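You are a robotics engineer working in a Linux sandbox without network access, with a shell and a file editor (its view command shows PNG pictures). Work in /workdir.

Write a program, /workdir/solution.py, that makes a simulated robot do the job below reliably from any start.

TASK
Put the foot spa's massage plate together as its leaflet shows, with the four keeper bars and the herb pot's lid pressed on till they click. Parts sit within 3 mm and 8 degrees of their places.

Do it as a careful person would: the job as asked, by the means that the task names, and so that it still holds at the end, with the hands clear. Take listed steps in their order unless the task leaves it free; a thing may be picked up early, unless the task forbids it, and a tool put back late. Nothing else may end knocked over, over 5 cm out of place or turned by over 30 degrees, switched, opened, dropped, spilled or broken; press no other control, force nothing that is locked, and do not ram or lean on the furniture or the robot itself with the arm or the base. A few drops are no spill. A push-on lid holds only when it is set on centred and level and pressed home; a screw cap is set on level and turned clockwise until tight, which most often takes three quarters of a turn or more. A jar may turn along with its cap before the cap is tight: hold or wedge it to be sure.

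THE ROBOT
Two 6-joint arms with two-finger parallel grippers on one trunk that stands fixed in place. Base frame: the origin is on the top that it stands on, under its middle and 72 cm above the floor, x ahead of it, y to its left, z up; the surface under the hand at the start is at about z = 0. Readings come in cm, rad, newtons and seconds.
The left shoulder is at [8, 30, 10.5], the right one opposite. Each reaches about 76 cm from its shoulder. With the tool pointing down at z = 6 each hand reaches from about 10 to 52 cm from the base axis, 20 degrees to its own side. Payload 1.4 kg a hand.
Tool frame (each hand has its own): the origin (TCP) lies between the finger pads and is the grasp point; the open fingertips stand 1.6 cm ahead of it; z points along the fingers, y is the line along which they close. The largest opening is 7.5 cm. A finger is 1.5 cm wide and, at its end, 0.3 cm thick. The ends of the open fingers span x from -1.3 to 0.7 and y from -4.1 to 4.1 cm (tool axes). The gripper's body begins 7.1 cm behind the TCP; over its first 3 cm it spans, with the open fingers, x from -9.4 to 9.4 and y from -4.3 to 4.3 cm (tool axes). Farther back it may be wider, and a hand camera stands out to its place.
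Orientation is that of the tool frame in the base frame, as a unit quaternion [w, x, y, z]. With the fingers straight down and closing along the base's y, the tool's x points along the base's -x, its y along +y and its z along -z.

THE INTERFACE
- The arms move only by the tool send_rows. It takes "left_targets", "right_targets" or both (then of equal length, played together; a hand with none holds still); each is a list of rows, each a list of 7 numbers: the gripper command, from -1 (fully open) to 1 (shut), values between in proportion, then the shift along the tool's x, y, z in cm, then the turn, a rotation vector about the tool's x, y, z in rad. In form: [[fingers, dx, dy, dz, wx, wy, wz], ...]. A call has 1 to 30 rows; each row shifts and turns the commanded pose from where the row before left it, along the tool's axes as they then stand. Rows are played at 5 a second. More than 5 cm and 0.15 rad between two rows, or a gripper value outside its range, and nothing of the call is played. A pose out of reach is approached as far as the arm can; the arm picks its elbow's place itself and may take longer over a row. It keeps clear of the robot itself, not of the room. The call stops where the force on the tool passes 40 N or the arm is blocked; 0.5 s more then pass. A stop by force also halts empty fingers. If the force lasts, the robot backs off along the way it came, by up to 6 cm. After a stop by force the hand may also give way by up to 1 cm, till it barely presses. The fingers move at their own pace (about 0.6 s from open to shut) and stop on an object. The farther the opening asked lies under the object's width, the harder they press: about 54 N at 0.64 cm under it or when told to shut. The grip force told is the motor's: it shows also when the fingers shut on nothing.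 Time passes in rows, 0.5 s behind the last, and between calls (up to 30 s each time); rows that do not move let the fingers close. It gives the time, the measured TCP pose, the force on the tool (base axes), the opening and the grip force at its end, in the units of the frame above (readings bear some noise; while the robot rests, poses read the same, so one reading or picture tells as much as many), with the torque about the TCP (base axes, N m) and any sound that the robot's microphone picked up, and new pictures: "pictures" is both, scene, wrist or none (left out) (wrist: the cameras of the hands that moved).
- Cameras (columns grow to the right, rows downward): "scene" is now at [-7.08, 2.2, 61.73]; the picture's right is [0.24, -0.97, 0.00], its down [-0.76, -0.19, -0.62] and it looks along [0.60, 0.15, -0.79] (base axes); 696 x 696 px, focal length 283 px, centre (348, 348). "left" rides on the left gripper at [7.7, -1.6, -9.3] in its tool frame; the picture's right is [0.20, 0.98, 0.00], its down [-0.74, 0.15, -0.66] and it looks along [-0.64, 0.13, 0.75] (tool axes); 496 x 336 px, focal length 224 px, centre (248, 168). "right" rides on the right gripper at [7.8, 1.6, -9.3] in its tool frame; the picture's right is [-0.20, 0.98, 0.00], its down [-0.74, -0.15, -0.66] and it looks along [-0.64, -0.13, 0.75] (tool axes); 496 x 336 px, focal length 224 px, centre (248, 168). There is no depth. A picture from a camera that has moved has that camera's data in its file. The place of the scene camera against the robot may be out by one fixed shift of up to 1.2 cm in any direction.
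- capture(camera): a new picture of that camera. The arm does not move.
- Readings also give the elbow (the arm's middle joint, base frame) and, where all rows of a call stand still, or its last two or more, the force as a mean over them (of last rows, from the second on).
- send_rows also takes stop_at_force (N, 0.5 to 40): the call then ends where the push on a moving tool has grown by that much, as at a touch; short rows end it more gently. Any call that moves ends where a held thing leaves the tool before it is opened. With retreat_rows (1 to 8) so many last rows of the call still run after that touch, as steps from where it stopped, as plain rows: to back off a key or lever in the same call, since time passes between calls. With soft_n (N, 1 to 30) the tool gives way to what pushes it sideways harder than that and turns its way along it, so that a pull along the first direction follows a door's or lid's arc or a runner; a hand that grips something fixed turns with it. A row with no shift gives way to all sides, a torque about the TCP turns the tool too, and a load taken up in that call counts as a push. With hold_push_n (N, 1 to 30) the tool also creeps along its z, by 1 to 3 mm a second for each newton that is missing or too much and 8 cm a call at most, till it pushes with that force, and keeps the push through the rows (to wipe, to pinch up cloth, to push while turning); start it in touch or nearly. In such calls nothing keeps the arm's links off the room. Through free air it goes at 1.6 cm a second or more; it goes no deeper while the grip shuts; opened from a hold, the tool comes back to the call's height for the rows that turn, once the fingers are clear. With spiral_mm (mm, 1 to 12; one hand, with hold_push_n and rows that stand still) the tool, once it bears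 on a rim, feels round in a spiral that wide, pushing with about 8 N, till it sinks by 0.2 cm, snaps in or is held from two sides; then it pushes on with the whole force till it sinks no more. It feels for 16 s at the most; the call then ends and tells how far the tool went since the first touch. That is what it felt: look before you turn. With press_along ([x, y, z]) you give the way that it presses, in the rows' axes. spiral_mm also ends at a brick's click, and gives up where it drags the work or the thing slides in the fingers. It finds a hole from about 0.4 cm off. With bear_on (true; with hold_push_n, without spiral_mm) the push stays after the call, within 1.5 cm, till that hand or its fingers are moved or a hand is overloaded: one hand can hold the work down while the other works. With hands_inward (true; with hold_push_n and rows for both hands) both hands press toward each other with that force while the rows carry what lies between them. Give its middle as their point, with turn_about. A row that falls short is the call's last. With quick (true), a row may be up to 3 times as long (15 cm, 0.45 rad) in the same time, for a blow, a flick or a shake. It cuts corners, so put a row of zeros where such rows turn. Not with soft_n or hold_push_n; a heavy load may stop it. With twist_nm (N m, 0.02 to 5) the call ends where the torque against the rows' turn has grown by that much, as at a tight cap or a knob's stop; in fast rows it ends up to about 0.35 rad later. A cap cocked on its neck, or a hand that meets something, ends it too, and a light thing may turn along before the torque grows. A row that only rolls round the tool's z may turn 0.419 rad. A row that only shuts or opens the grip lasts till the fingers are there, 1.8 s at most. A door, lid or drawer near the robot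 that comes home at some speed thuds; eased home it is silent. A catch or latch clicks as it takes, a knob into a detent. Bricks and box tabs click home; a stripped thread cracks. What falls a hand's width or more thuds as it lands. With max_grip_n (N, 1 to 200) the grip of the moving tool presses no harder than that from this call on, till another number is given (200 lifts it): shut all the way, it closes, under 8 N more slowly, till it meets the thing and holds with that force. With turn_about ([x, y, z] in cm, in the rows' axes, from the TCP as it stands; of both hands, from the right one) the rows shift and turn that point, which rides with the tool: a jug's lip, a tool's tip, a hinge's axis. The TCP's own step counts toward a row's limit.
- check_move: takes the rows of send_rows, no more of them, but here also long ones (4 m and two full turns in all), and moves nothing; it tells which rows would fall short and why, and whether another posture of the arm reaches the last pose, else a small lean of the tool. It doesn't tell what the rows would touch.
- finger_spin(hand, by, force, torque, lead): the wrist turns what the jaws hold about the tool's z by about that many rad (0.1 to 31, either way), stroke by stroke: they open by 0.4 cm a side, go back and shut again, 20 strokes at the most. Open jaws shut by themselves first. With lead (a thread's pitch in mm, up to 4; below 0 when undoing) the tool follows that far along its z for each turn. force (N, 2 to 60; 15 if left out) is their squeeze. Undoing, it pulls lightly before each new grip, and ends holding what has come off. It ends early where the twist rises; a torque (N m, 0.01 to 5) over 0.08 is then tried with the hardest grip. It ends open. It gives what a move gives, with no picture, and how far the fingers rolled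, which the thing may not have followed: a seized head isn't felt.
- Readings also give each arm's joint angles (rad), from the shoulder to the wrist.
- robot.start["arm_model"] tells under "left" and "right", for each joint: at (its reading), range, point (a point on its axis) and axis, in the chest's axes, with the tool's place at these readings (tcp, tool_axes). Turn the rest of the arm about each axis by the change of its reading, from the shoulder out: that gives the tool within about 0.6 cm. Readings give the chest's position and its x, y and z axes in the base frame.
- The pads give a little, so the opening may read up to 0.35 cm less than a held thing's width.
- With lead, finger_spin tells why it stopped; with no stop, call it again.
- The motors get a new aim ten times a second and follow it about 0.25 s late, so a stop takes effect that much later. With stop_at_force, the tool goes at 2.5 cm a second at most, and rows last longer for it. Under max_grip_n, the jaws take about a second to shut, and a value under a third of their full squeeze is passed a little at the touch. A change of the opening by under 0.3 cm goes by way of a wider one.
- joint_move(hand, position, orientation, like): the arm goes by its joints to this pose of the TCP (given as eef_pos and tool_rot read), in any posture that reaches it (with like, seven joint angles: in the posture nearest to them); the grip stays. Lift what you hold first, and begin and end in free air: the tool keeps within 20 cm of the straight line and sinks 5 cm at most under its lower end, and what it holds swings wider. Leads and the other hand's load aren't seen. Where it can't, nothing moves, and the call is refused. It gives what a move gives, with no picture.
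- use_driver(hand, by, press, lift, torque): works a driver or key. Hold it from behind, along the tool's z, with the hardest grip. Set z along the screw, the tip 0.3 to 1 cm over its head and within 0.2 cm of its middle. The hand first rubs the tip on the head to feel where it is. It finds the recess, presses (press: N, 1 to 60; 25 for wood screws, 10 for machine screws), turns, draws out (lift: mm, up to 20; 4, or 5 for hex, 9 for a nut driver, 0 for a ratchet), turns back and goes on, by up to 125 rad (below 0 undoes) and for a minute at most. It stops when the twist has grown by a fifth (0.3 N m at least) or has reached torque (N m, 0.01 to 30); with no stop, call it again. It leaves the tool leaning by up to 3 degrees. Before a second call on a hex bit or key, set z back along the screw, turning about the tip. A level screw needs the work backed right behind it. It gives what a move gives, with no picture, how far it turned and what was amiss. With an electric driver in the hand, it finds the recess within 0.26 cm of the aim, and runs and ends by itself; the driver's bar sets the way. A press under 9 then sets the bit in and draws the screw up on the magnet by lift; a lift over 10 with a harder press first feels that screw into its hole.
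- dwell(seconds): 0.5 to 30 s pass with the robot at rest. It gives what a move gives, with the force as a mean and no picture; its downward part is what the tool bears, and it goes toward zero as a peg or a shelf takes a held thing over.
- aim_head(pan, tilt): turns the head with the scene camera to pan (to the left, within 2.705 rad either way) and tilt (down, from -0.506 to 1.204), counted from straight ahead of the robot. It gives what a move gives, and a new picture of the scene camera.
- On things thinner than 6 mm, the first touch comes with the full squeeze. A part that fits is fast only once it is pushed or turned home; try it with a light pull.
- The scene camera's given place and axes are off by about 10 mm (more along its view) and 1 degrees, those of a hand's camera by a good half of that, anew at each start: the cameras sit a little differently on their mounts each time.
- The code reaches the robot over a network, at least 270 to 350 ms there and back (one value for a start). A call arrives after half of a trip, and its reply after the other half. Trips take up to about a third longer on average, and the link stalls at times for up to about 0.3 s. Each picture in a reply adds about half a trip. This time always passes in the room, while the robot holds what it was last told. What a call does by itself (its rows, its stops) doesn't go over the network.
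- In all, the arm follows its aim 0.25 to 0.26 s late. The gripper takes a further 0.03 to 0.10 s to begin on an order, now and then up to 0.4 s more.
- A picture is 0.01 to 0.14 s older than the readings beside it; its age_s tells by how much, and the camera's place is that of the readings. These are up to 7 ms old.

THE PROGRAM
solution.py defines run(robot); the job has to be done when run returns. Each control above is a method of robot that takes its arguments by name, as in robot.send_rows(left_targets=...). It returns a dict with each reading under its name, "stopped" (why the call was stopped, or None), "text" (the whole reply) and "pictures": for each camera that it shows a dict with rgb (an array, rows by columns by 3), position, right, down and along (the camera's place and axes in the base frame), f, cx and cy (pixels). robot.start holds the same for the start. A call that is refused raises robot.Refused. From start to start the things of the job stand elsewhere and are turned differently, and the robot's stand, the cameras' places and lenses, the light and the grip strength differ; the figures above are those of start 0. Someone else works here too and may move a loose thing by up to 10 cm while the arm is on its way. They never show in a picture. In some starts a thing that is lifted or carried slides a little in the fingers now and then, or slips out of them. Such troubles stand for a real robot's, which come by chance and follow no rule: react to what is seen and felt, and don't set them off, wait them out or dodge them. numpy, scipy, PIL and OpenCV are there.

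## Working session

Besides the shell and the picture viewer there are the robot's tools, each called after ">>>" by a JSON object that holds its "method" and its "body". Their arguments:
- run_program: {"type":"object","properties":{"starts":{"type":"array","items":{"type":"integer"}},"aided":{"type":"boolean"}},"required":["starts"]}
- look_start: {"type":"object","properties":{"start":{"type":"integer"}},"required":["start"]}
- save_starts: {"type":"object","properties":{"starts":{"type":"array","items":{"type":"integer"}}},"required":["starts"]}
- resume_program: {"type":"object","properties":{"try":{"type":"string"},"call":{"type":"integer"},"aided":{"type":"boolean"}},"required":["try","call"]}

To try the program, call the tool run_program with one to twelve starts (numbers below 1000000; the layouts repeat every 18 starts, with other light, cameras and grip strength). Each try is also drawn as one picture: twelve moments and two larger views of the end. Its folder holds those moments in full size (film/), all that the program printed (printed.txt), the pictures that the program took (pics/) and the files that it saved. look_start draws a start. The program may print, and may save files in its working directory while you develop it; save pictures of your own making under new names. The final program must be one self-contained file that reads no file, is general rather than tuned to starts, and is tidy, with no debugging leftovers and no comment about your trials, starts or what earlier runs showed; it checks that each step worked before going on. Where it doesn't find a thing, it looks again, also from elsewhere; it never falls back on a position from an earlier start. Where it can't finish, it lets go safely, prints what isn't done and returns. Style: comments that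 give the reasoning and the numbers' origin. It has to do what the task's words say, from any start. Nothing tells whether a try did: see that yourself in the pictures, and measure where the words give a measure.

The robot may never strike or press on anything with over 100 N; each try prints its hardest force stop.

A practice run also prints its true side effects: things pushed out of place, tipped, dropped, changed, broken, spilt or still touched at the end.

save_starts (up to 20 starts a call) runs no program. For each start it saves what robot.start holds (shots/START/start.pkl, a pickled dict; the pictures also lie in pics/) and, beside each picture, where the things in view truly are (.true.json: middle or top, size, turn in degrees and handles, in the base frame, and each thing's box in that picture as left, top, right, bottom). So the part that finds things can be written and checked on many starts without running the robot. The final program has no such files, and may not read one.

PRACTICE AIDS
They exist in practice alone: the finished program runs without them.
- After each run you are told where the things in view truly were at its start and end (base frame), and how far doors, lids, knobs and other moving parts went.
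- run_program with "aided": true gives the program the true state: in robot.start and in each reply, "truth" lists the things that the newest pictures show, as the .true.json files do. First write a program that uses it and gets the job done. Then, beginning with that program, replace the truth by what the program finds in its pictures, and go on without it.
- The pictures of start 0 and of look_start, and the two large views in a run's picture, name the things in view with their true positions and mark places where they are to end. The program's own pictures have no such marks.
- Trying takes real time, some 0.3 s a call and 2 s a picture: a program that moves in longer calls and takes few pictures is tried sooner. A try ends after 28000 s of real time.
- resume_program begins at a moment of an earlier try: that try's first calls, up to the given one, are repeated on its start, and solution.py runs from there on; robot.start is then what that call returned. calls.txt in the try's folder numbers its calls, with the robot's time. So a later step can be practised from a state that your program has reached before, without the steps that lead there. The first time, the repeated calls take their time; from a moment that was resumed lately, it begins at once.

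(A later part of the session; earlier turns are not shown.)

```bash
cd /workdir; cat src/k_job.py
```

```text
from j_bench import *
# --------------------------------------------------------------------------------------
# The job.
# --------------------------------------------------------------------------------------

DETOUR = 8                           # the cost of putting a part down and gripping it anew
PATIENCE = 14                        # troubles in a row after which the job is given up
PLACES = TABLE[4::8, 4::8].reshape(-1, 3) + EZ * 1.6     # a coarse grid of where a part may lie


class Job:
    def __init__(self, robot):
        self.robot = robot
        self.arms = [Arm(robot, side) for side in ("left", "right")]
        self.busy = None                 # the arm that is over the table
        self.bench = self.scene = self.white = None
        self.hidden = None               # which of the PLACES the last survey could not see

    # ---- Getting about.

    def make_way(self, arm):
        """Only one arm works at a time; the other one waits beside the table."""
        if self.busy not in (None, arm):
            self.go(self.busy, self.busy.park)
        self.busy = arm

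    def go(self, arm, T):
        self.make_way(arm)
        arm.travel(T, self.bench.ground + self.bench.blocks(), self.bench.clutter)

    def viewpoint(self, arm, target, roll, distance):
        """Takes the hand to where it points at the target, rolled by about that much, if it can."""
        poses = np.array([arm.leaning(target, pitch * DEG, (roll + more) * DEG) @ pose(-EZ * distance)
                          for pitch in range(-20, 50, 8) for more in (0, -20, 20)])
        cost = awkwardness(arm, poses, [OPEN], self.bench.clutter, self.bench.blocks())
        if np.isfinite(cost.min()):
            arm.opening = OPEN
            self.go(arm, poses[cost.argmin()])
        return np.isfinite(cost.min())

    # ---- Finding things.

    def begin(self):
        """Swings both arms aside and finds the plate; the head looks again from other angles if need be."""
        rows = {}
        for arm in self.arms:
            rows.update(arm.rows(list(arm.body.forward(np.linspace(arm.q, arm.body.inverse(arm.park), 21)))[1:]))
        reply = self.robot.send_rows(**rows)
        for arm in self.arms:
            arm.read(reply)
            arm.aim = arm.reading if reply["stopped"] or "out of reach" in reply["text"] else arm.park
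        for pan, tilt in ((0, 1), (0.3, 0.9), (-0.3, 0.9), (0, 0.7), (0, 1.2)):
            view = View(self.robot.aim_head(pan=pan, tilt=tilt)["pictures"]["scene"])
            plate = find_plate(view)
            if plate is not None:
                self.bench, self.scene, self.white = Bench(plate), view.T, white_of(view, plate)
                return
        raise Trouble("the massage plate was not found")

    def survey(self):
        """Finds all loose parts anew with the scene camera."""
        self.make_way(None)
        blocks = list(FEET)
        for arm in self.arms:
            joints = [arm.body.base[:3, 3] * [1, 1, 0], *arm.body.joints(arm.q)]
            blocks += [(pose((a + b) / 2, turn_between(EZ, b - a)), (half, half, 0, norm(b - a) / 2 + 1))
                       for a, b, half in zip(joints, joints[1:], (3, 1.8, 3, 3))]
        view = View(self.robot.capture(camera="scene")["pictures"]["scene"], self.scene)
        self.bench.loose = []
        self.bench.spot(view, self.white, blocks)
        self.hidden = ~in_sight(view, screen_of(blocks), PLACES, 2.5)

    def calibrate(self, arm):
        """Looks at the plate with the wrist in different postures, which shows the joints' errors."""
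        for roll, y in ((0, 0), (65, 5), (-65, -5), (30, -3), (-30, 3), (0, 0)):
            if len(arm.body.sightings) < 3 and self.viewpoint(arm, apply(self.bench.plate, (0, y, WALL)), roll, 10):
                self.bench.look(arm)
        if len(arm.body.sightings) < 2:
            raise Trouble(f"the {arm.side} camera does not find the plate")

    def lookouts(self, arm):
        """Tool poses high over the table, each with the PLACES that the hand's camera sees from there."""
        bench, view = self.bench, arm.view(self.robot.start["pictures"][arm.side], OPEN)
        foot, screen = arm.body.base[:3, 3] * [1, 1, 0], screen_of(bench.blocks())
        poses = np.array([arm.leaning(foot + rot(EZ * bearing * DEG) @ (reach, 0, 19), pitch * DEG, roll * DEG)
                          for reach in (16, 25, 34, 43) for bearing in range(-100, 101, 25)
                          for pitch in (-30, -5, 20) for roll in (-70, 0, 70)])
        for T in poses[awkwardness(arm, poses, [OPEN], bench.clutter, bench.blocks()) < 7]:
            view.T = T @ arm.mount
            yield arm, T, in_sight(view, screen, PLACES, 1.5)

    def search(self, kind):
        """Looks for a part with the hands' cameras, first where the scene camera could not see."""
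        bench = self.bench
        lookouts = [lookout for arm in self.arms for lookout in self.lookouts(arm)]
        reach = np.min([norm((PLACES - arm.body.base[:3, 3])[:, :2], axis=1) for arm in self.arms], axis=0)
        chance = np.where(self.hidden, 1, 0.05) * (reach < 66)
        for _ in range(10):
            arm, T, seen = max(lookouts, key=lambda lookout: chance[lookout[2]].sum())
            chance[seen] *= 0.2
            self.calibrate(arm)
            arm.opening = OPEN
            if arm.is_allowed(T, T, bench.ground + bench.blocks(), bench.clutter):
                self.go(arm, T)
                bench.spot(bench.look(arm), arm.white, ROBOT, 0.35)
            if bench.missing(kind) < len(bench.free(kind)):
                return
        bench.misses = [(other, place) for other, place in bench.misses if other is not kind]
        raise Trouble(f"no {kind.name} was found")

    # ---- Planning.

    def putting(self, arm, kind, grips, but=None):
        """For each grip, the cost of bringing a part so held to each free seat."""
        bench = self.bench
        costs = np.array([best_grips(arm, kind, seat.T, grips, LEAVE_GAP, bench.ground, bench.blocks(but))[0]
                          for seat in bench.free(kind)])
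        along = grips[:, 0] @ np.r_[TIPS, 1]
        # Held beyond its holes, a bar would tip as it is pressed on.  Held at the hole on the
        # camera's side, it hides the other one behind the fingers.
        return np.where(np.abs(along) > 3.5, np.inf, costs + 3 * (along * grips[:, 0, 0] > 1))

    def onward(self, part):
        """For each arm and grip, the least cost of seating or rolling the part; and the most that is worth paying."""
        bench, kind = self.bench, part.kind
        if part.upright:
            costs = {arm: self.putting(arm, kind, kind.grips, part).min(axis=0) for arm in self.arms}
        else:
            poses = bench.brinks(part)[:, None] @ kind.grips
            costs = {arm: awkwardness(arm, poses, [kind.width + ROLL_GAP], bench.ground, bench.blocks(part)).min(axis=0)
                     for arm in self.arms}
        best = min(cost.min() for cost in costs.values())
        if not np.isfinite(best):
            raise Trouble(f"no hand can go on with the {kind.name}")
        return costs, best + DETOUR

    def plan(self, part, arms, near=None):
        """The best (cost, arm, tool pose, gap of the fingers) for taking the part, with an eye to what follows."""
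        bench, kind = self.bench, part.kind
        onward, limit = self.onward(part)
        # Each way is: its extra cost, the part's pose as the fingers take it, their gap, and the ground.
        ways = [(0, part.T, TAKE_GAP, bench.ground), (4, part.T, LEAVE_GAP, bench.ground)]
        if kind is BAR:                  # fingers that come down on a bar aslant turn it square as they shut
            ways += [(3, part.T @ turns(0, lean * DEG), TAKE_GAP, bench.ground) for lean in (-22, 22)]
        if bench.is_beside(part):        # close along the board, it can be had with one finger down on the mat
            ways.append((DETOUR, part.T, TAKE_GAP, bench.ground[:1]))
        best = (np.inf, None, None, None)
        for (extra, T, gap, ground), arm in itertools.product(ways, arms):
            later = extra + 0.8 * kind.shallowness + (arm is not self.busy) + np.minimum(onward[arm], limit)
            if later.min() < best[0]:
                cost, poses = best_grips(arm, kind, T, kind.grips, gap, ground, bench.blocks(part), near)
                if (cost + later).min() < best[0]:
                    best = ((cost + later).min(), arm, poses[(cost + later).argmin()], gap)
        return best

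    def allowed_plan(self, part, arms, near=None):
        """The best arm and tool pose that the robot's guard lets pass; the arm's opening is set for it."""
        bench = self.bench
        for _ in range(12):
            _, arm, T, gap = self.plan(part, arms, near)
            if arm is None:
                break
            self.make_way(arm)
            arm.opening = part.kind.width + gap
            if arm.is_allowed(shifted(T, way_out(T) * STANDOFF), T, bench.ground + bench.blocks(), bench.clutter):
                return arm, T
            arm.failures.append(T)
        return None, None

    # ---- Handling.

    def approach(self, part):
        """Brings a hand over the part and finds it exactly; gives the arm and the pose for gripping.

        Gives None where there is no grip, or where several have failed.
        """
        failures = np.array([T for arm in self.arms for T in arm.failures]).reshape(-1, 4, 4)
        if len(failures) and (clearance(failures, np.zeros((1, 4)), [(part.T, part.kind.size)]) < 2).sum() > 3:
            return None, None
        arm, T = self.allowed_plan(part, self.arms)
        for _ in range(5):
            if arm is None:
                break
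            if len(arm.body.sightings) < 2:
                self.calibrate(arm)
                arm, T = self.allowed_plan(part, self.arms)
                continue
            arm.opening = OPEN
            self.go(arm, shifted(T, way_out(T) * STANDOFF))
            if not self.bench.sight(arm, part, self.bench.look(arm)):
                self.bench.forget(part)
                arm.failures.append(T)
                raise Trouble(f"the {part.kind.name} is not where it was seen")
            before, looked = T, arm
            arm, T = self.allowed_plan(part, [arm], arm.tool)
            if arm is None:
                arm, T = self.allowed_plan(part, self.arms)
            # The look holds good only for about the same posture of the arm.
            if arm is looked and norm(twist_between(before, T) / np.repeat([4, 0.6], 3)) < 1:
                return arm, T
        return None, None

    def take(self, arm, part, T):
        bench, kind, out = self.bench, part.kind, way_out(T)
        arm.failures.append(T)           # till it has proved good
        arm.settle(shifted(T, out * 2 * kind.height), 0.15)
        arm.glide((shifted(T, -0.05 * EZ), 0.3))
        if clearance(T[None], arm.balls(), bench.ground)[0] < 0:
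            # The finger on the mat slides off its edge, drops in behind the bar and pushes that clear.
            away = max(T[:3, 1], -T[:3, 1], key=lambda way: bench.outside(T[:3, 3] + way))
            T = shifted(T, 1.6 * away * [1, 1, 0])
            arm.glide((T, 0.15))
        arm.sink(T)
        if arm.tool[2, 3] - T[2, 3] > 0.4:
            raise Trouble(f"the fingers met something beside the {kind.name}")
        arm.set_fingers(0)
        if abs(arm.width - kind.width) > 0.4:
            bench.forget(part)
            raise Trouble(f"the fingers missed the {kind.name}")
        arm.failures.pop()
        bench.loose.remove(part)
        # The shut fingers centre the part and square it to their faces.
        hold = inv(arm.tool) @ part.T
        axis = hold[:3, 2 if kind.round else 0]
        square = turn_between(axis, axis * [1, 0, 1])
        if kind is BAR:
            side = square @ hold[:3, 1]
            square = turn_between(side, EY * np.sign(side[1])) @ square
        arm.load, arm.hold = part, pose(hold[:3, 3] * [1, 0, 1], square @ hold[:3, :3])
        arm.glide((shifted(T, EZ * 2), 0.5), (shifted(T, EZ * STANDOFF), 1.3))

    def present(self, arm, seat, first_hold):
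        """Lines the held part up just above its seat; gives the tool's pose for the seat, or None."""
        bench, kind = self.bench, seat.kind
        hover = EZ * (kind.entry + 0.5)
        planned, low = None, False
        for _ in range(7):
            # A part that has shifted much in the fingers calls for another posture, and another look.
            if planned is None or norm(twist_between(planned, arm.hold) / np.repeat([0.5, 0.12], 3)) > 1:
                cost, (T,) = best_grips(arm, kind, seat.T, inv(arm.hold)[None], LEAVE_GAP, bench.ground, bench.blocks())
                if not np.isfinite(cost[0]):
                    return None
                self.go(arm, shifted(T, hover + 1.7 * EZ))
                planned, low = arm.hold, False
            else:
                arm.settle(shifted(T, hover), 0.1)
                low = True
            view, before = bench.look(arm), arm.hold
            if not bench.find_in_hand(arm, view, first_hold):
                return None
            T = kind.like(seat.T, arm.tool @ arm.hold) @ inv(arm.hold)
            if low and norm(twist_between(before, arm.hold) / np.repeat([0.2, 0.05], 3)) < 1:
                if not arm.is_at(shifted(T, hover), 0.06):
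                    arm.settle(shifted(T, hover), 0.06)
                return T
        return None

    @staticmethod
    def lower(arm, kind, T):
        """Lowers the held part into its seat; tells whether it got there, and clicked if it should.

        The arm is soft, about 14 N for each cm that its aim lies too deep, so the aim sets the push:
        4 N for a part that just drops in, and up to 22 N for one that has to click.
        """
        snaps = arm.snaps
        depths = (0.3, 0.6, 0.9, 1.2, 1.6) if kind.clicks else (0.25, 0.55)
        for level in [kind.entry - 0.9] * (kind.entry > 1.5) + [-depth for depth in depths]:
            arm.glide((shifted(T, EZ * level), 0.25))
            height = arm.tool[2, 3] - T[2, 3]
            if arm.snaps > snaps or not kind.clicks and level < 0 and height < 0.25:
                return True
            if height > max(level, 0) + 0.55 and not -0.5 < level < 0:
                break
        return False

    def let_go(self, arm):
        """Eases the push, opens the fingers and draws them out; gives the part's pose."""
        T, kind = arm.tool, arm.load.kind
        arm.load = None
        arm.glide((T, 0.3))
        arm.set_fingers(arm.width + LEAVE_GAP + 0.1)
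        arm.glide((shifted(T, way_out(T) * (kind.height + 1.2)), 0.5), (shifted(T, way_out(T) * STANDOFF), 1))
        arm.opening = OPEN
        return T @ arm.hold

    def seat(self, arm):
        """Puts the held part in a free seat; tells whether it has let go of it there."""
        bench, part, first_hold = self.bench, arm.load, arm.hold
        kind = part.kind
        cost = self.putting(arm, kind, inv(arm.hold)[None])[:, 0]
        if cost.min() > self.onward(part)[1] + 2:
            return False
        seat, silent = bench.free(kind)[cost.argmin()], 0
        for _ in range(3):
            T = self.present(arm, seat, first_hold)
            if T is None:
                break
            home, down = self.lower(arm, kind, T), arm.tool[2, 3] - T[2, 3] < 0.15
            # A lid that is down but has not clicked will lie level once it is free, and is pressed then.
            if home or down and kind is LID:
                part.T = self.let_go(arm)
                seat.filled = kind.clicks or bench.shows_seated(bench.look(arm), seat, part.T)
                if not seat.filled:
                    bench.loose.append(part)
                return True
            silent += down
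            print(f"the {kind.name} did not go in; lifting it for another try")
            arm.glide((shifted(T, EZ * (kind.entry + 2.2)), 0.5))
        if kind is BAR and silent == 3:  # on its back it goes over the pegs, but cannot click
            part.upright, part.on_back = False, True
        return False

    def put(self, arm, T, rest):
        """Brings the held part down on the mat, where it will come to rest in that pose."""
        self.go(arm, shifted(T, 3 * EZ))
        self.bench.look(arm)
        arm.settle(shifted(T, 0.8 * EZ), 0.3)
        arm.glide((shifted(T, -0.2 * EZ), 0.25))
        arm.load.T = rest
        self.bench.loose.append(arm.load)

    def roll(self, arm):
        """Lays the held bar on its next face; tells whether the grip allows that.

        The gripped end stands out over the board's edge, which leaves room for the lower finger.
        """
        bench, part = self.bench, arm.load
        brinks = bench.brinks(part)
        cost = awkwardness(arm, brinks @ inv(arm.hold), [BAR.width + ROLL_GAP], bench.ground, bench.blocks())
        if not np.isfinite(cost.min()):
            return False
        brink = brinks[cost.argmin()]
        self.put(arm, brink @ inv(arm.hold), bench.settled(brink))
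        arm.load, part.upright, part.on_back = None, True, False
        arm.set_fingers(BAR.width + ROLL_GAP)
        # Drawn out upward, the lower finger would tip the bar back.
        T = shifted(arm.tool, -2 * unit(arm.tool[:3, 2] * [1, 1, 0]))
        arm.glide((T, 0.4), (shifted(T, way_out(T) * STANDOFF), 1))
        return True

    def set_down(self, arm):
        """Puts the held part on the mat where it can best be taken again."""
        bench, part = self.bench, arm.load
        kind, blocks = part.kind, bench.blocks()
        stages = bench.stages(part)
        # A part that sits too askew in the fingers is put down leaning, and drops level.
        for pitch in (0, -14, 14, -28, 28):
            poses = stages[:, None] @ kind.spins[:None if kind.round else 1] @ inv(turns(1, pitch * DEG) @ arm.hold)
            heights = (poses @ arm.hold)[..., 2, :]
            poses[..., 2, 3] += MAT - heights[..., 3] - (heights[..., :3] @ kind.balls[:, :3].T).min(axis=-1)
            cost = awkwardness(arm, poses, [kind.width + LEAVE_GAP], bench.ground, blocks)
            if np.isfinite(cost.min()):
                break
        else:
            raise Trouble(f"there is no place to put the {kind.name} down")
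        poses, cost = poses[np.arange(len(cost)), cost.argmin(axis=1)], cost.min(axis=1)
        onward = self.onward(part)[0]
        choice = [i for i in np.argsort(cost)[:40:2] if np.isfinite(cost[i])]
        later = [min((best_grips(other, kind, stages[i], kind.grips, TAKE_GAP, bench.ground, blocks)[0]
                      + onward[other]).min() for other in self.arms) for i in choice]
        best = choice[np.argmin(cost[choice] + np.minimum(later, 99))]
        self.put(arm, poses[best], stages[best])
        self.let_go(arm)

    def hover(self, part, but):
        """Looks at a part from above; gives the arm, and the pose in which its shut fingertips would
        touch the part's top where that was expected.  Gives None if that fails."""
        bench = self.bench
        poses = shifted(FINGERTIP, part.T[:3, 3] + EZ * part.kind.height)
        costs = {arm: awkwardness(arm, poses, [0], bench.ground, bench.blocks(but)) for arm in self.arms}
        arm = min(costs, key=lambda arm: costs[arm].min() + (arm is not self.busy))
        if np.isfinite(costs[arm].min()):
            T = poses[costs[arm].argmin()]
            self.calibrate(arm)
            arm.opening = OPEN
            self.go(arm, shifted(T, STANDOFF * EZ))
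            if bench.sight(arm, part, bench.look(arm)):
                return arm, T
        return None, None

    def press(self, seat):
        """Presses on a seated part with the shut fingertips, if it is still there."""
        part = Part(seat.kind, seat.T)
        arm, T = self.hover(part, seat)
        if arm is None or norm(part.T[:2, 3] - seat.T[:2, 3]) > 0.4:
            seat.filled = False
            self.bench.loose.append(part)
            return
        arm.set_fingers(0)
        arm.settle(shifted(T, EZ), 0.1)
        self.lower(arm, seat.kind, T)
        arm.glide((shifted(T, STANDOFF * EZ), 0.7))

    def drag(self, part):
        """Draws a part that cannot be gripped toward the open, by pressing on its top with about 7 N."""
        bench, kind, expected = self.bench, part.kind, part.T
        arm, T = self.hover(part, part)
        if arm is None:
            bench.forget(part)
            raise Trouble(f"no hand can get at the {kind.name}")
        T = shifted(T, part.T[:3, 3] - expected[:3, 3])
        along = part.T[:3, 2 if kind.lies else 0]
        steps = 2.5 * turns(2, np.arctan2(along[1], along[0]) + np.arange(8) * np.pi / 4)[:, :3, 0]
        step = max(steps, key=lambda step: clearance(shifted([part.T] * 4, np.outer((0.2, 0.4, 0.7, 1), step)),
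                                                     kind.balls, bench.blocks(part)).sum())
        arm.set_fingers(0)
        arm.settle(shifted(T, EZ), 0.2)
        arm.glide((shifted(T, -0.5 * EZ), 0.25), (shifted(T, step - 0.5 * EZ), 0.25), (shifted(T, step + STANDOFF * EZ), 0.7))
        part.T = shifted(part.T, 0.7 * step)     # it slides all the way, or rolls half of it
        for arm in self.arms:
            arm.failures = []

    # ---- The whole.

    def unclicked(self):
        """How many of the seated parts that clicked have been heard to come off again."""
        return sum(seat.kind.clicks for seat in self.bench.filled()) - sum(arm.snaps - arm.pops for arm in self.arms)

    def secure(self):
        """Presses the parts that should have clicked, the nearest to the hand first, till all have."""
        place = (self.busy or self.arms[0]).tool[:3, 3]
        seats = sorted((seat for seat in self.bench.filled() if seat.kind.clicks), key=lambda seat: norm(seat.T[:3, 3] - place))
        for seat in seats:
            if self.unclicked() > 0:
                self.press(seat)
        if self.unclicked() > 0:         # the likeliest one is to be taken off and put on anew
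            seats[0].filled, seats[0].balks = False, True
            self.bench.loose.append(Part(seats[0].kind, seats[0].T))

    def fit_one(self, kind):
        """Takes one part of this kind a step further: into its seat, or to a better place."""
        bench = self.bench
        if bench.missing(kind) == len(bench.free(kind)):
            self.search(kind)
        parts = [part for part in bench.loose if part.kind is kind]
        # Where none of them can be gripped, another part that lies in the way is moved.
        parts += [other for other in bench.loose if other.kind is not kind
                  and clearance(other.T[None], other.kind.balls, [(part.T, kind.size) for part in parts])[0] < 1.5]
        part = min(parts, key=lambda part: self.plan(part, self.arms)[0] + 99 * (part.kind is not kind))
        arm, T = self.approach(part)
        if arm is None:
            return self.drag(part)
        for seat in bench.free(part.kind):       # it may have fallen into its seat
            if part.upright and not seat.balks and bench.is_on(seat, part.T):
                seat.filled = True
                bench.loose.remove(part)
                return
        self.take(arm, part, T)
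        if part.kind is not kind or not (self.seat(arm) if part.upright else self.roll(arm)):
            self.set_down(arm)

    def recover(self):
        """Frees the hand, and finds out anew where everything lies."""
        arm, bench = self.busy, self.bench
        known = list(bench.loose)
        if arm:
            if arm.load and arm.width < arm.load.kind.width - 0.5:
                fallen, arm.load = arm.load, None
                known.append(Part(fallen.kind, bench.rested(fallen.kind, arm.tool @ arm.hold)))
            if not arm.load:
                arm.set_fingers(arm.width + LEAVE_GAP)
            arm.glide((shifted(arm.tool, EZ * np.clip(9 - arm.tool[2, 3], 1, STANDOFF)), 0.6))
            if arm.load:
                self.set_down(arm)
        self.survey()
        # Pale parts do not stand out on the plate: they are looked for where they were last.
        for part in known:
            if bench.missing(part.kind) > 0 and all(norm(part.T[:3, 3] - other.T[:3, 3]) > 2.5 for other in bench.loose):
                bench.loose.append(part)

    def work(self):
        self.begin()
        self.survey()
        bench, upset = self.bench, False
        most, idle = 0, 0
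        while idle < PATIENCE and (upset or self.unclicked() > 0 or len(bench.filled()) < len(bench.seats)):
            try:
                if upset:
                    self.recover()
                    upset = False
                elif self.unclicked() > 0:
                    self.secure()
                    idle += 1
                else:
                    self.fit_one(next(seat.kind for seat in bench.seats if not seat.filled))
                    idle += 0.5
            except (Trouble, self.robot.Refused) as trouble:
                print("trouble:", trouble)
                upset, idle = True, idle + 1
            if len(bench.filled()) > most:
                most, idle = len(bench.filled()), 0
                for arm in self.arms:
                    arm.failures = []

    def finish(self):
        """Leaves nothing in the fingers and the hands clear of everything."""
        arm = self.busy
        if arm and arm.load:
            # Straight down, till the part rests on whatever lies below.
            T = self.bench.rested(arm.load.kind, arm.tool @ arm.hold) @ inv(arm.hold)
            try:
                arm.play(arm.line((T, 0.3)), stop_at_force=12)
            except Trouble:
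                pass
            self.let_go(arm)
        self.make_way(None)

    def report(self):
        if not self.bench:
            print("not done: nothing was fitted")
            return
        left = [f"{len(self.bench.free(kind))} x {kind.name}" for kind in STEPS if self.bench.free(kind)]
        left += ["pressing home a part that came loose"] * (self.unclicked() > 0)
        print("not done: " + ", ".join(left) if left else "done: all parts are in place, and the bars and the lid clicked")


def run(robot):
    job = Job(robot)
    for stage in (job.work, job.finish):
        try:
            stage()
        except (Trouble, robot.Refused) as trouble:
            print("trouble:", trouble)
    job.report()
```

```bash
cd /workdir; cat src/g_arm.py; cat src/h_plan.py
```

```text
from f_room import *
# --------------------------------------------------------------------------------------
# An arm's moves.  "Aims" are commanded poses; all other poses are true ones.
# --------------------------------------------------------------------------------------

OPEN = 7.5                           # the fingers' largest opening
GRIP_N = 30                          # enough to press a part home by friction, which takes under 15 N


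class Trouble(Exception):
    """A step did not work out; the caller may try again."""


def way_out(T):
    """Halfway between back and up, in the plane in which the fingers slide past what lies between them."""
    y = T[..., :3, 1]
    return unit(unit(EZ - y[..., 2:] * y) - T[..., :3, 2])


class Arm:
    def __init__(self, robot, side):
        self.robot, self.side = robot, side
        self.body = Body(robot.start, side)
        self.snaps = self.pops = 0       # how often a part was heard to click on, and to come off
        self.read(robot.start)
        self.aim, self.opening = self.reading, OPEN
        self.trail = np.zeros(6)         # by how much the aim leads the reading in a slow descent
        self.residual = np.zeros(6)      # by how much the last sighting corrects the body model here
        self.load, self.hold = None, None    # the part in the fingers, and its pose in the tool's frame
        self.failures = []               # tool poses at which something went wrong
        self.mount = self.find_mount(View(robot.start["pictures"][side]))
        self.white = None                # the plate's colour in this camera
        self.park = self.leaning((16, 54 * np.sign(self.body.base[1, 3]), 14), 5 * DEG, 0)

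    def read(self, reply):
        w, x, y, z = reply[self.side + "_tool_rot"]
        self.reading = pose(reply[self.side + "_eef_pos"], Rotation.from_quat([x, y, z, w]).as_matrix())
        self.q = self.body.inverse(self.reading)
        self.width = reply[self.side + "_gripper_width"]
        heard = str(reply.get("heard"))
        self.snaps += heard.count("snap")
        self.pops += heard.count("pop")

    def find_mount(self, view):
        """The camera's true pose on the hand, from where it sees the open fingers."""
        view.T = inv(self.reading) @ view.told
        guesses = [pose(view.T[:3, 2] * depth) for depth in np.arange(-1.6, 1.7, 0.4)]
        return inv(locate(view, hand_shape(OPEN), np.eye(4), spread(0.9, 0.6), guesses, 50, 9).T) @ view.T

    @property
    def tool(self):
        return nudged(self.body.true_pose(self.q), self.residual)

    def leaning(self, place, pitch, roll):
        """The tool pointing down, pitched outward from the arm's foot and rolled about its axis."""
        x, y = np.array(place[:2]) - self.body.base[:2, 3]
        return pose(place, rot(EZ * np.arctan2(y, x)) @ rot(-EY * pitch) @ rot(EZ * roll) @ DOWN)

    def rows(self, aims):
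        steps = inv([self.aim] + aims[:-1]) @ aims
        fingers = np.full(len(steps), 1 - 2 * self.opening / OPEN)
        return {self.side + "_targets": np.c_[fingers, steps[:, :3, 3], rotvec(steps[:, :3, :3])].tolist()}

    def play(self, aims, **options):
        """Sends the aims, and gives the last reply."""
        for first in range(0, len(aims), 30):
            some = aims[first:first + 30]
            reply = self.robot.send_rows(**self.rows(some), **options)
            self.read(reply)
            self.aim = some[-1]
            short = "out of reach" in reply["text"]
            if short or reply["stopped"]:
                self.aim, self.trail = self.reading, np.zeros(6)     # the robot does the same
            if self.load and self.width < self.load.kind.width - 0.5:
                raise Trouble(f"the {self.load.kind.name} slipped out of the fingers")
            if reply["stopped"]:
                raise Trouble(reply["stopped"])
            if short and norm(twist_between(self.reading, some[-1]) / np.repeat([2, 0.2], 3)) > 1:
                raise Trouble(f"the {self.side} hand fell short")
        return reply

    def view(self, picture, opening):
        return View(picture, self.tool @ self.mount, [(hand_shape(round(opening, 1)), inv(self.mount), 0.15)])

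    def look(self):
        """A picture from the hand at rest."""
        picture = self.play([self.aim], pictures="wrist")["pictures"][self.side]
        return self.view(picture, self.width)

    def set_fingers(self, opening):
        self.opening = min(opening, OPEN)
        self.play([self.aim] * 4, max_grip_n=GRIP_N)

    def aim_for(self, T):
        return nudged(self.body.forward(self.body.angles_for(nudged(T, -self.residual))), self.trail)

    def line(self, *legs):
        """Aims along straight lines; each leg is a pose and the cm that a row takes toward it."""
        aims = [self.aim]
        for T, pace in legs:
            start = aims[-1]
            twist = twist_between(start, self.aim_for(T))
            count = int(max(norm(twist[:3]) / pace, norm(twist[3:]) / (0.1 * min(pace, 1))) + 0.999) or 1
            aims += [nudged(start, twist * (k + 1) / count) for k in range(count)]
        return aims[1:]

    def glide(self, *legs):
        aims = self.line(*legs)
        self.play(aims + aims[-1:])

    def is_at(self, T, within):
        """Height counts little: the joints stick and slip by up to 3 mm that way, which does no harm."""
        miss = twist_between(self.tool, T)
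        return norm(miss[:2]) < within and abs(miss[2]) < 0.3 and norm(miss[3:]) < 20 * DEG * within

    def settle(self, T, within):
        """Brings the tool to T despite the joints' friction.

        The arm trails its aim by about the same amount whenever it has come slowly straight down.
        So it comes down to T, and hops up and comes down again with that amount added.
        """
        most = np.repeat([0.9, 0.06], 3)         # more than this is a touch, not friction
        for _ in range(4):
            top = shifted(T, 0.6 * EZ)
            self.glide((top, 0.7), (top, 1), (T, 0.21))
            self.trail = np.clip(twist_between(self.reading, self.aim), -most, most)
            if self.is_at(T, within):
                break

    def sink(self, T):
        """Where the joints have stuck short of T, aims lower, by what adds 10 N at the most."""
        for level in (0.35, 0.7):
            if self.tool[2, 3] - T[2, 3] > 0.2:
                self.glide((shifted(T, -level * EZ), 0.2))

    def balls(self):
        balls = hand_balls(max(self.width, self.opening))
        if self.load:
            own = self.load.kind.balls
            balls = np.vstack([balls, np.c_[apply(self.hold, own[:, :3]), own[:, 3]]])
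        return balls

    def guard_gap(self, q):
        """For each row of joint angles, how far the robot's guard is from stopping the hand."""
        poses, joints = self.body.forward(q), self.body.joints(q)
        points = GUARD[:, :3] @ poses[:, :3, :3].transpose(0, 2, 1) + (poses[:, :3, 3] - joints[:, 0])[:, None]
        link = (joints[:, 1] - joints[:, 0])[:, None]
        along = np.clip((points * link).sum(axis=2) / (link * link).sum(axis=2), 0, 1)[..., None]
        own = (norm(points - along * link, axis=2) - GUARD[:, 3]).min(axis=1) - UPPER_ARM
        return np.minimum(own, clearance(poses, GUARD, GUARDED))

    def sweep(self, stops):
        """Joint angles along straight lines in joint space, in steps that one row may take."""
        path = [stops[0]]
        for a, b in zip(stops, stops[1:]):
            poses = self.body.forward(np.linspace(a, b, 9))
            steps = twist_between(poses[:-1], poses[1:])
            count = int(8 * max(norm(steps[:, :3], axis=1).max() / 3, norm(steps[:, 3:], axis=1).max() / 0.135)) + 1
            path += list(np.linspace(a, b, count + 1)[1:])
            if norm(b - a) > 0.02:
                path.append(b)           # the arm follows late, and would cut the corner

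    def route(self, T, blocks, clutter):
        """Aims to T: up, across and down, as low as keeps 1.5 cm from everything.

        Near the robot itself, the hand first draws away toward the middle of its workspace.
        """
        body, balls = self.body, self.balls()
        first, last = body.inverse(self.aim), body.angles_for(T)
        ends = np.array([body.true_pose(first), T])
        wanted = min(1.5, clearance(ends, balls, blocks).min() - 0.1)
        guard_wanted = min(1, self.guard_gap(np.array([first, last])).min() - 0.1)
        near = norm(twist_between(*ends) / np.repeat([6, 0.7], 3)) < 1
        routes = []
        for detour, height in itertools.product((False, True), (0, 8, 10, 12, 14, 17)):
            raised = shifted(ends, np.outer(np.maximum(height - ends[:, 2, 3], 0), EZ))
            high = list(np.clip(body.angles_for(raised), body.limits[:, 0] + 0.04, body.limits[:, 1] - 0.04))
            if detour:
                middle = self.leaning((30, 0.6 * body.base[1, 3], max(height, 14)), 10 * DEG, 0)
                high.insert(1, np.r_[body.inverse(middle)[:5], (first[5] + last[5]) / 2])
            path = self.sweep([first, *high, last])
            gap = min(clearance(body.true_pose(path), balls, blocks).min() - wanted,
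                      self.guard_gap(path).min() - guard_wanted,
                      0 if near else clearance(body.true_pose(self.sweep(high)), balls, clutter).min())
            routes.append((gap, path[1:]))
            if gap >= 0:
                break
        return list(body.forward(max(routes, key=lambda route: route[0])[1]))

    def travel(self, T, blocks, clutter):
        aims = self.route(T, blocks, clutter)
        self.trail, self.residual = self.trail * np.r_[EZ, 0, 0, 0], np.zeros(6)
        self.play(aims)

    def is_allowed(self, standoff, T, blocks, clutter):
        """Asks the robot whether the hand may come to T, with 5 mm to spare all round, and lift from there."""
        aims = self.route(standoff, blocks, clutter)
        aims = aims[::-1][::len(aims) // 23 + 1][::-1]
        aims += [self.aim_for(shifted(T, 0.5 * way)) for way in (0 * EX, EX, EY, -EX, -EY, 9 * EZ)]
        return "fall short" not in self.robot.check_move(**self.rows(aims))["text"]
from g_arm import *
# --------------------------------------------------------------------------------------
# Choosing grips.
# --------------------------------------------------------------------------------------

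STANDOFF = 4.5                       # the hand looks from this far before it reaches for a part
TAKE_GAP, LEAVE_GAP = 1.2, 0.6       # how much wider than a part the fingers come, and go
ROLL = 57 * DEG                      # a bar tipped past 45 degrees falls on its next face
ROLL_GAP = 1.2                       # so much wider, the fingers let it turn over between them
# The tool poses in which the fingertips touch the origin from above.
FINGERTIP = np.array([spin @ grip for spin in spins_about_z(24) for grip in grips_at([(0, 0, 0)])])


def awkwardness(arm, poses, openings, ground, blocks, near=None):
    """A cost for coming down to each tool pose, where the fingers take these openings; inf if it can't be done.

    Each term is about 1 where its matter begins to be a nuisance.
    """
    body, flat = arm.body, poses.reshape(-1, 4, 4)
    cost = np.full(len(flat), np.inf)
    out = way_out(flat)
    q, raised, lifted = (body.angles_for(shifted(flat, way * STANDOFF)) for way in (0, out, EZ))
    slack = np.min([body.slack(angles) for angles in (q, raised, lifted)], axis=0)
    tilt = np.arccos(np.clip(-flat[:, 2, 2], -1, 1))
    can = np.flatnonzero((slack > 0) & (tilt < 62 * DEG))
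    balls = np.unique(np.vstack([hand_balls(opening) for opening in openings]), axis=0)
    if len(can):
        over = clearance(flat[can], balls, ground)
        can, over = can[over > 0], over[over > 0]
    if len(can):
        T = flat[can]
        gap = np.min([clearance(T, balls, blocks), clearance(shifted(T, out[can] * 1.5), balls, blocks),
                      clearance(shifted(T, out[can] * STANDOFF), hand_balls(OPEN), ground + blocks)], axis=0)
        guard = np.min([arm.guard_gap(angles[can]) for angles in (q, raised, lifted)], axis=0)
        # The camera judges places best when it looks down steeply.
        slant = np.arccos(unit(T[:, :3, :3] @ arm.mount[:3, 3])[:, 2])
        total = ((tilt[can] / (25 * DEG)) ** 2 + (0.25 / (slack[can] + 0.05)) ** 2
                 + 0.3 / (np.maximum(gap, 0) + 0.05) + 60 * np.maximum(-gap, 0)
                 + np.maximum(2 - over / 0.15, 0) ** 2 + np.maximum(2.5 - guard, 0) ** 2
                 + (np.maximum(slant - 42 * DEG, 0) / (12 * DEG)) ** 2)
        for failure in arm.failures:     # another try is made in another way
            total += 6 * np.exp(-((twist_between(T, failure) / np.repeat([4, 0.4], 3)) ** 2).sum(axis=1))
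        if near is not None:             # no change of mind for a small gain
            total += np.minimum(norm(twist_between(T, near)[:, 3:], axis=1) / 0.3, 2)
        # As a last resort, a finger may brush past something.
        cost[can] = np.where((gap > -0.25) & (guard > -0.5), total, np.inf)
    return cost.reshape(poses.shape[:-2])


def best_grips(arm, kind, T, grips, gap, ground, blocks, near=None):
    """For each grip on a part at T: the least cost over the part's spins, and that tool pose."""
    poses = T @ kind.spins @ grips[:, None]
    cost = awkwardness(arm, poses, [kind.width, kind.width + gap], ground, blocks, near)
    return cost.min(axis=1), poses[np.arange(len(cost)), cost.argmin(axis=1)]
```

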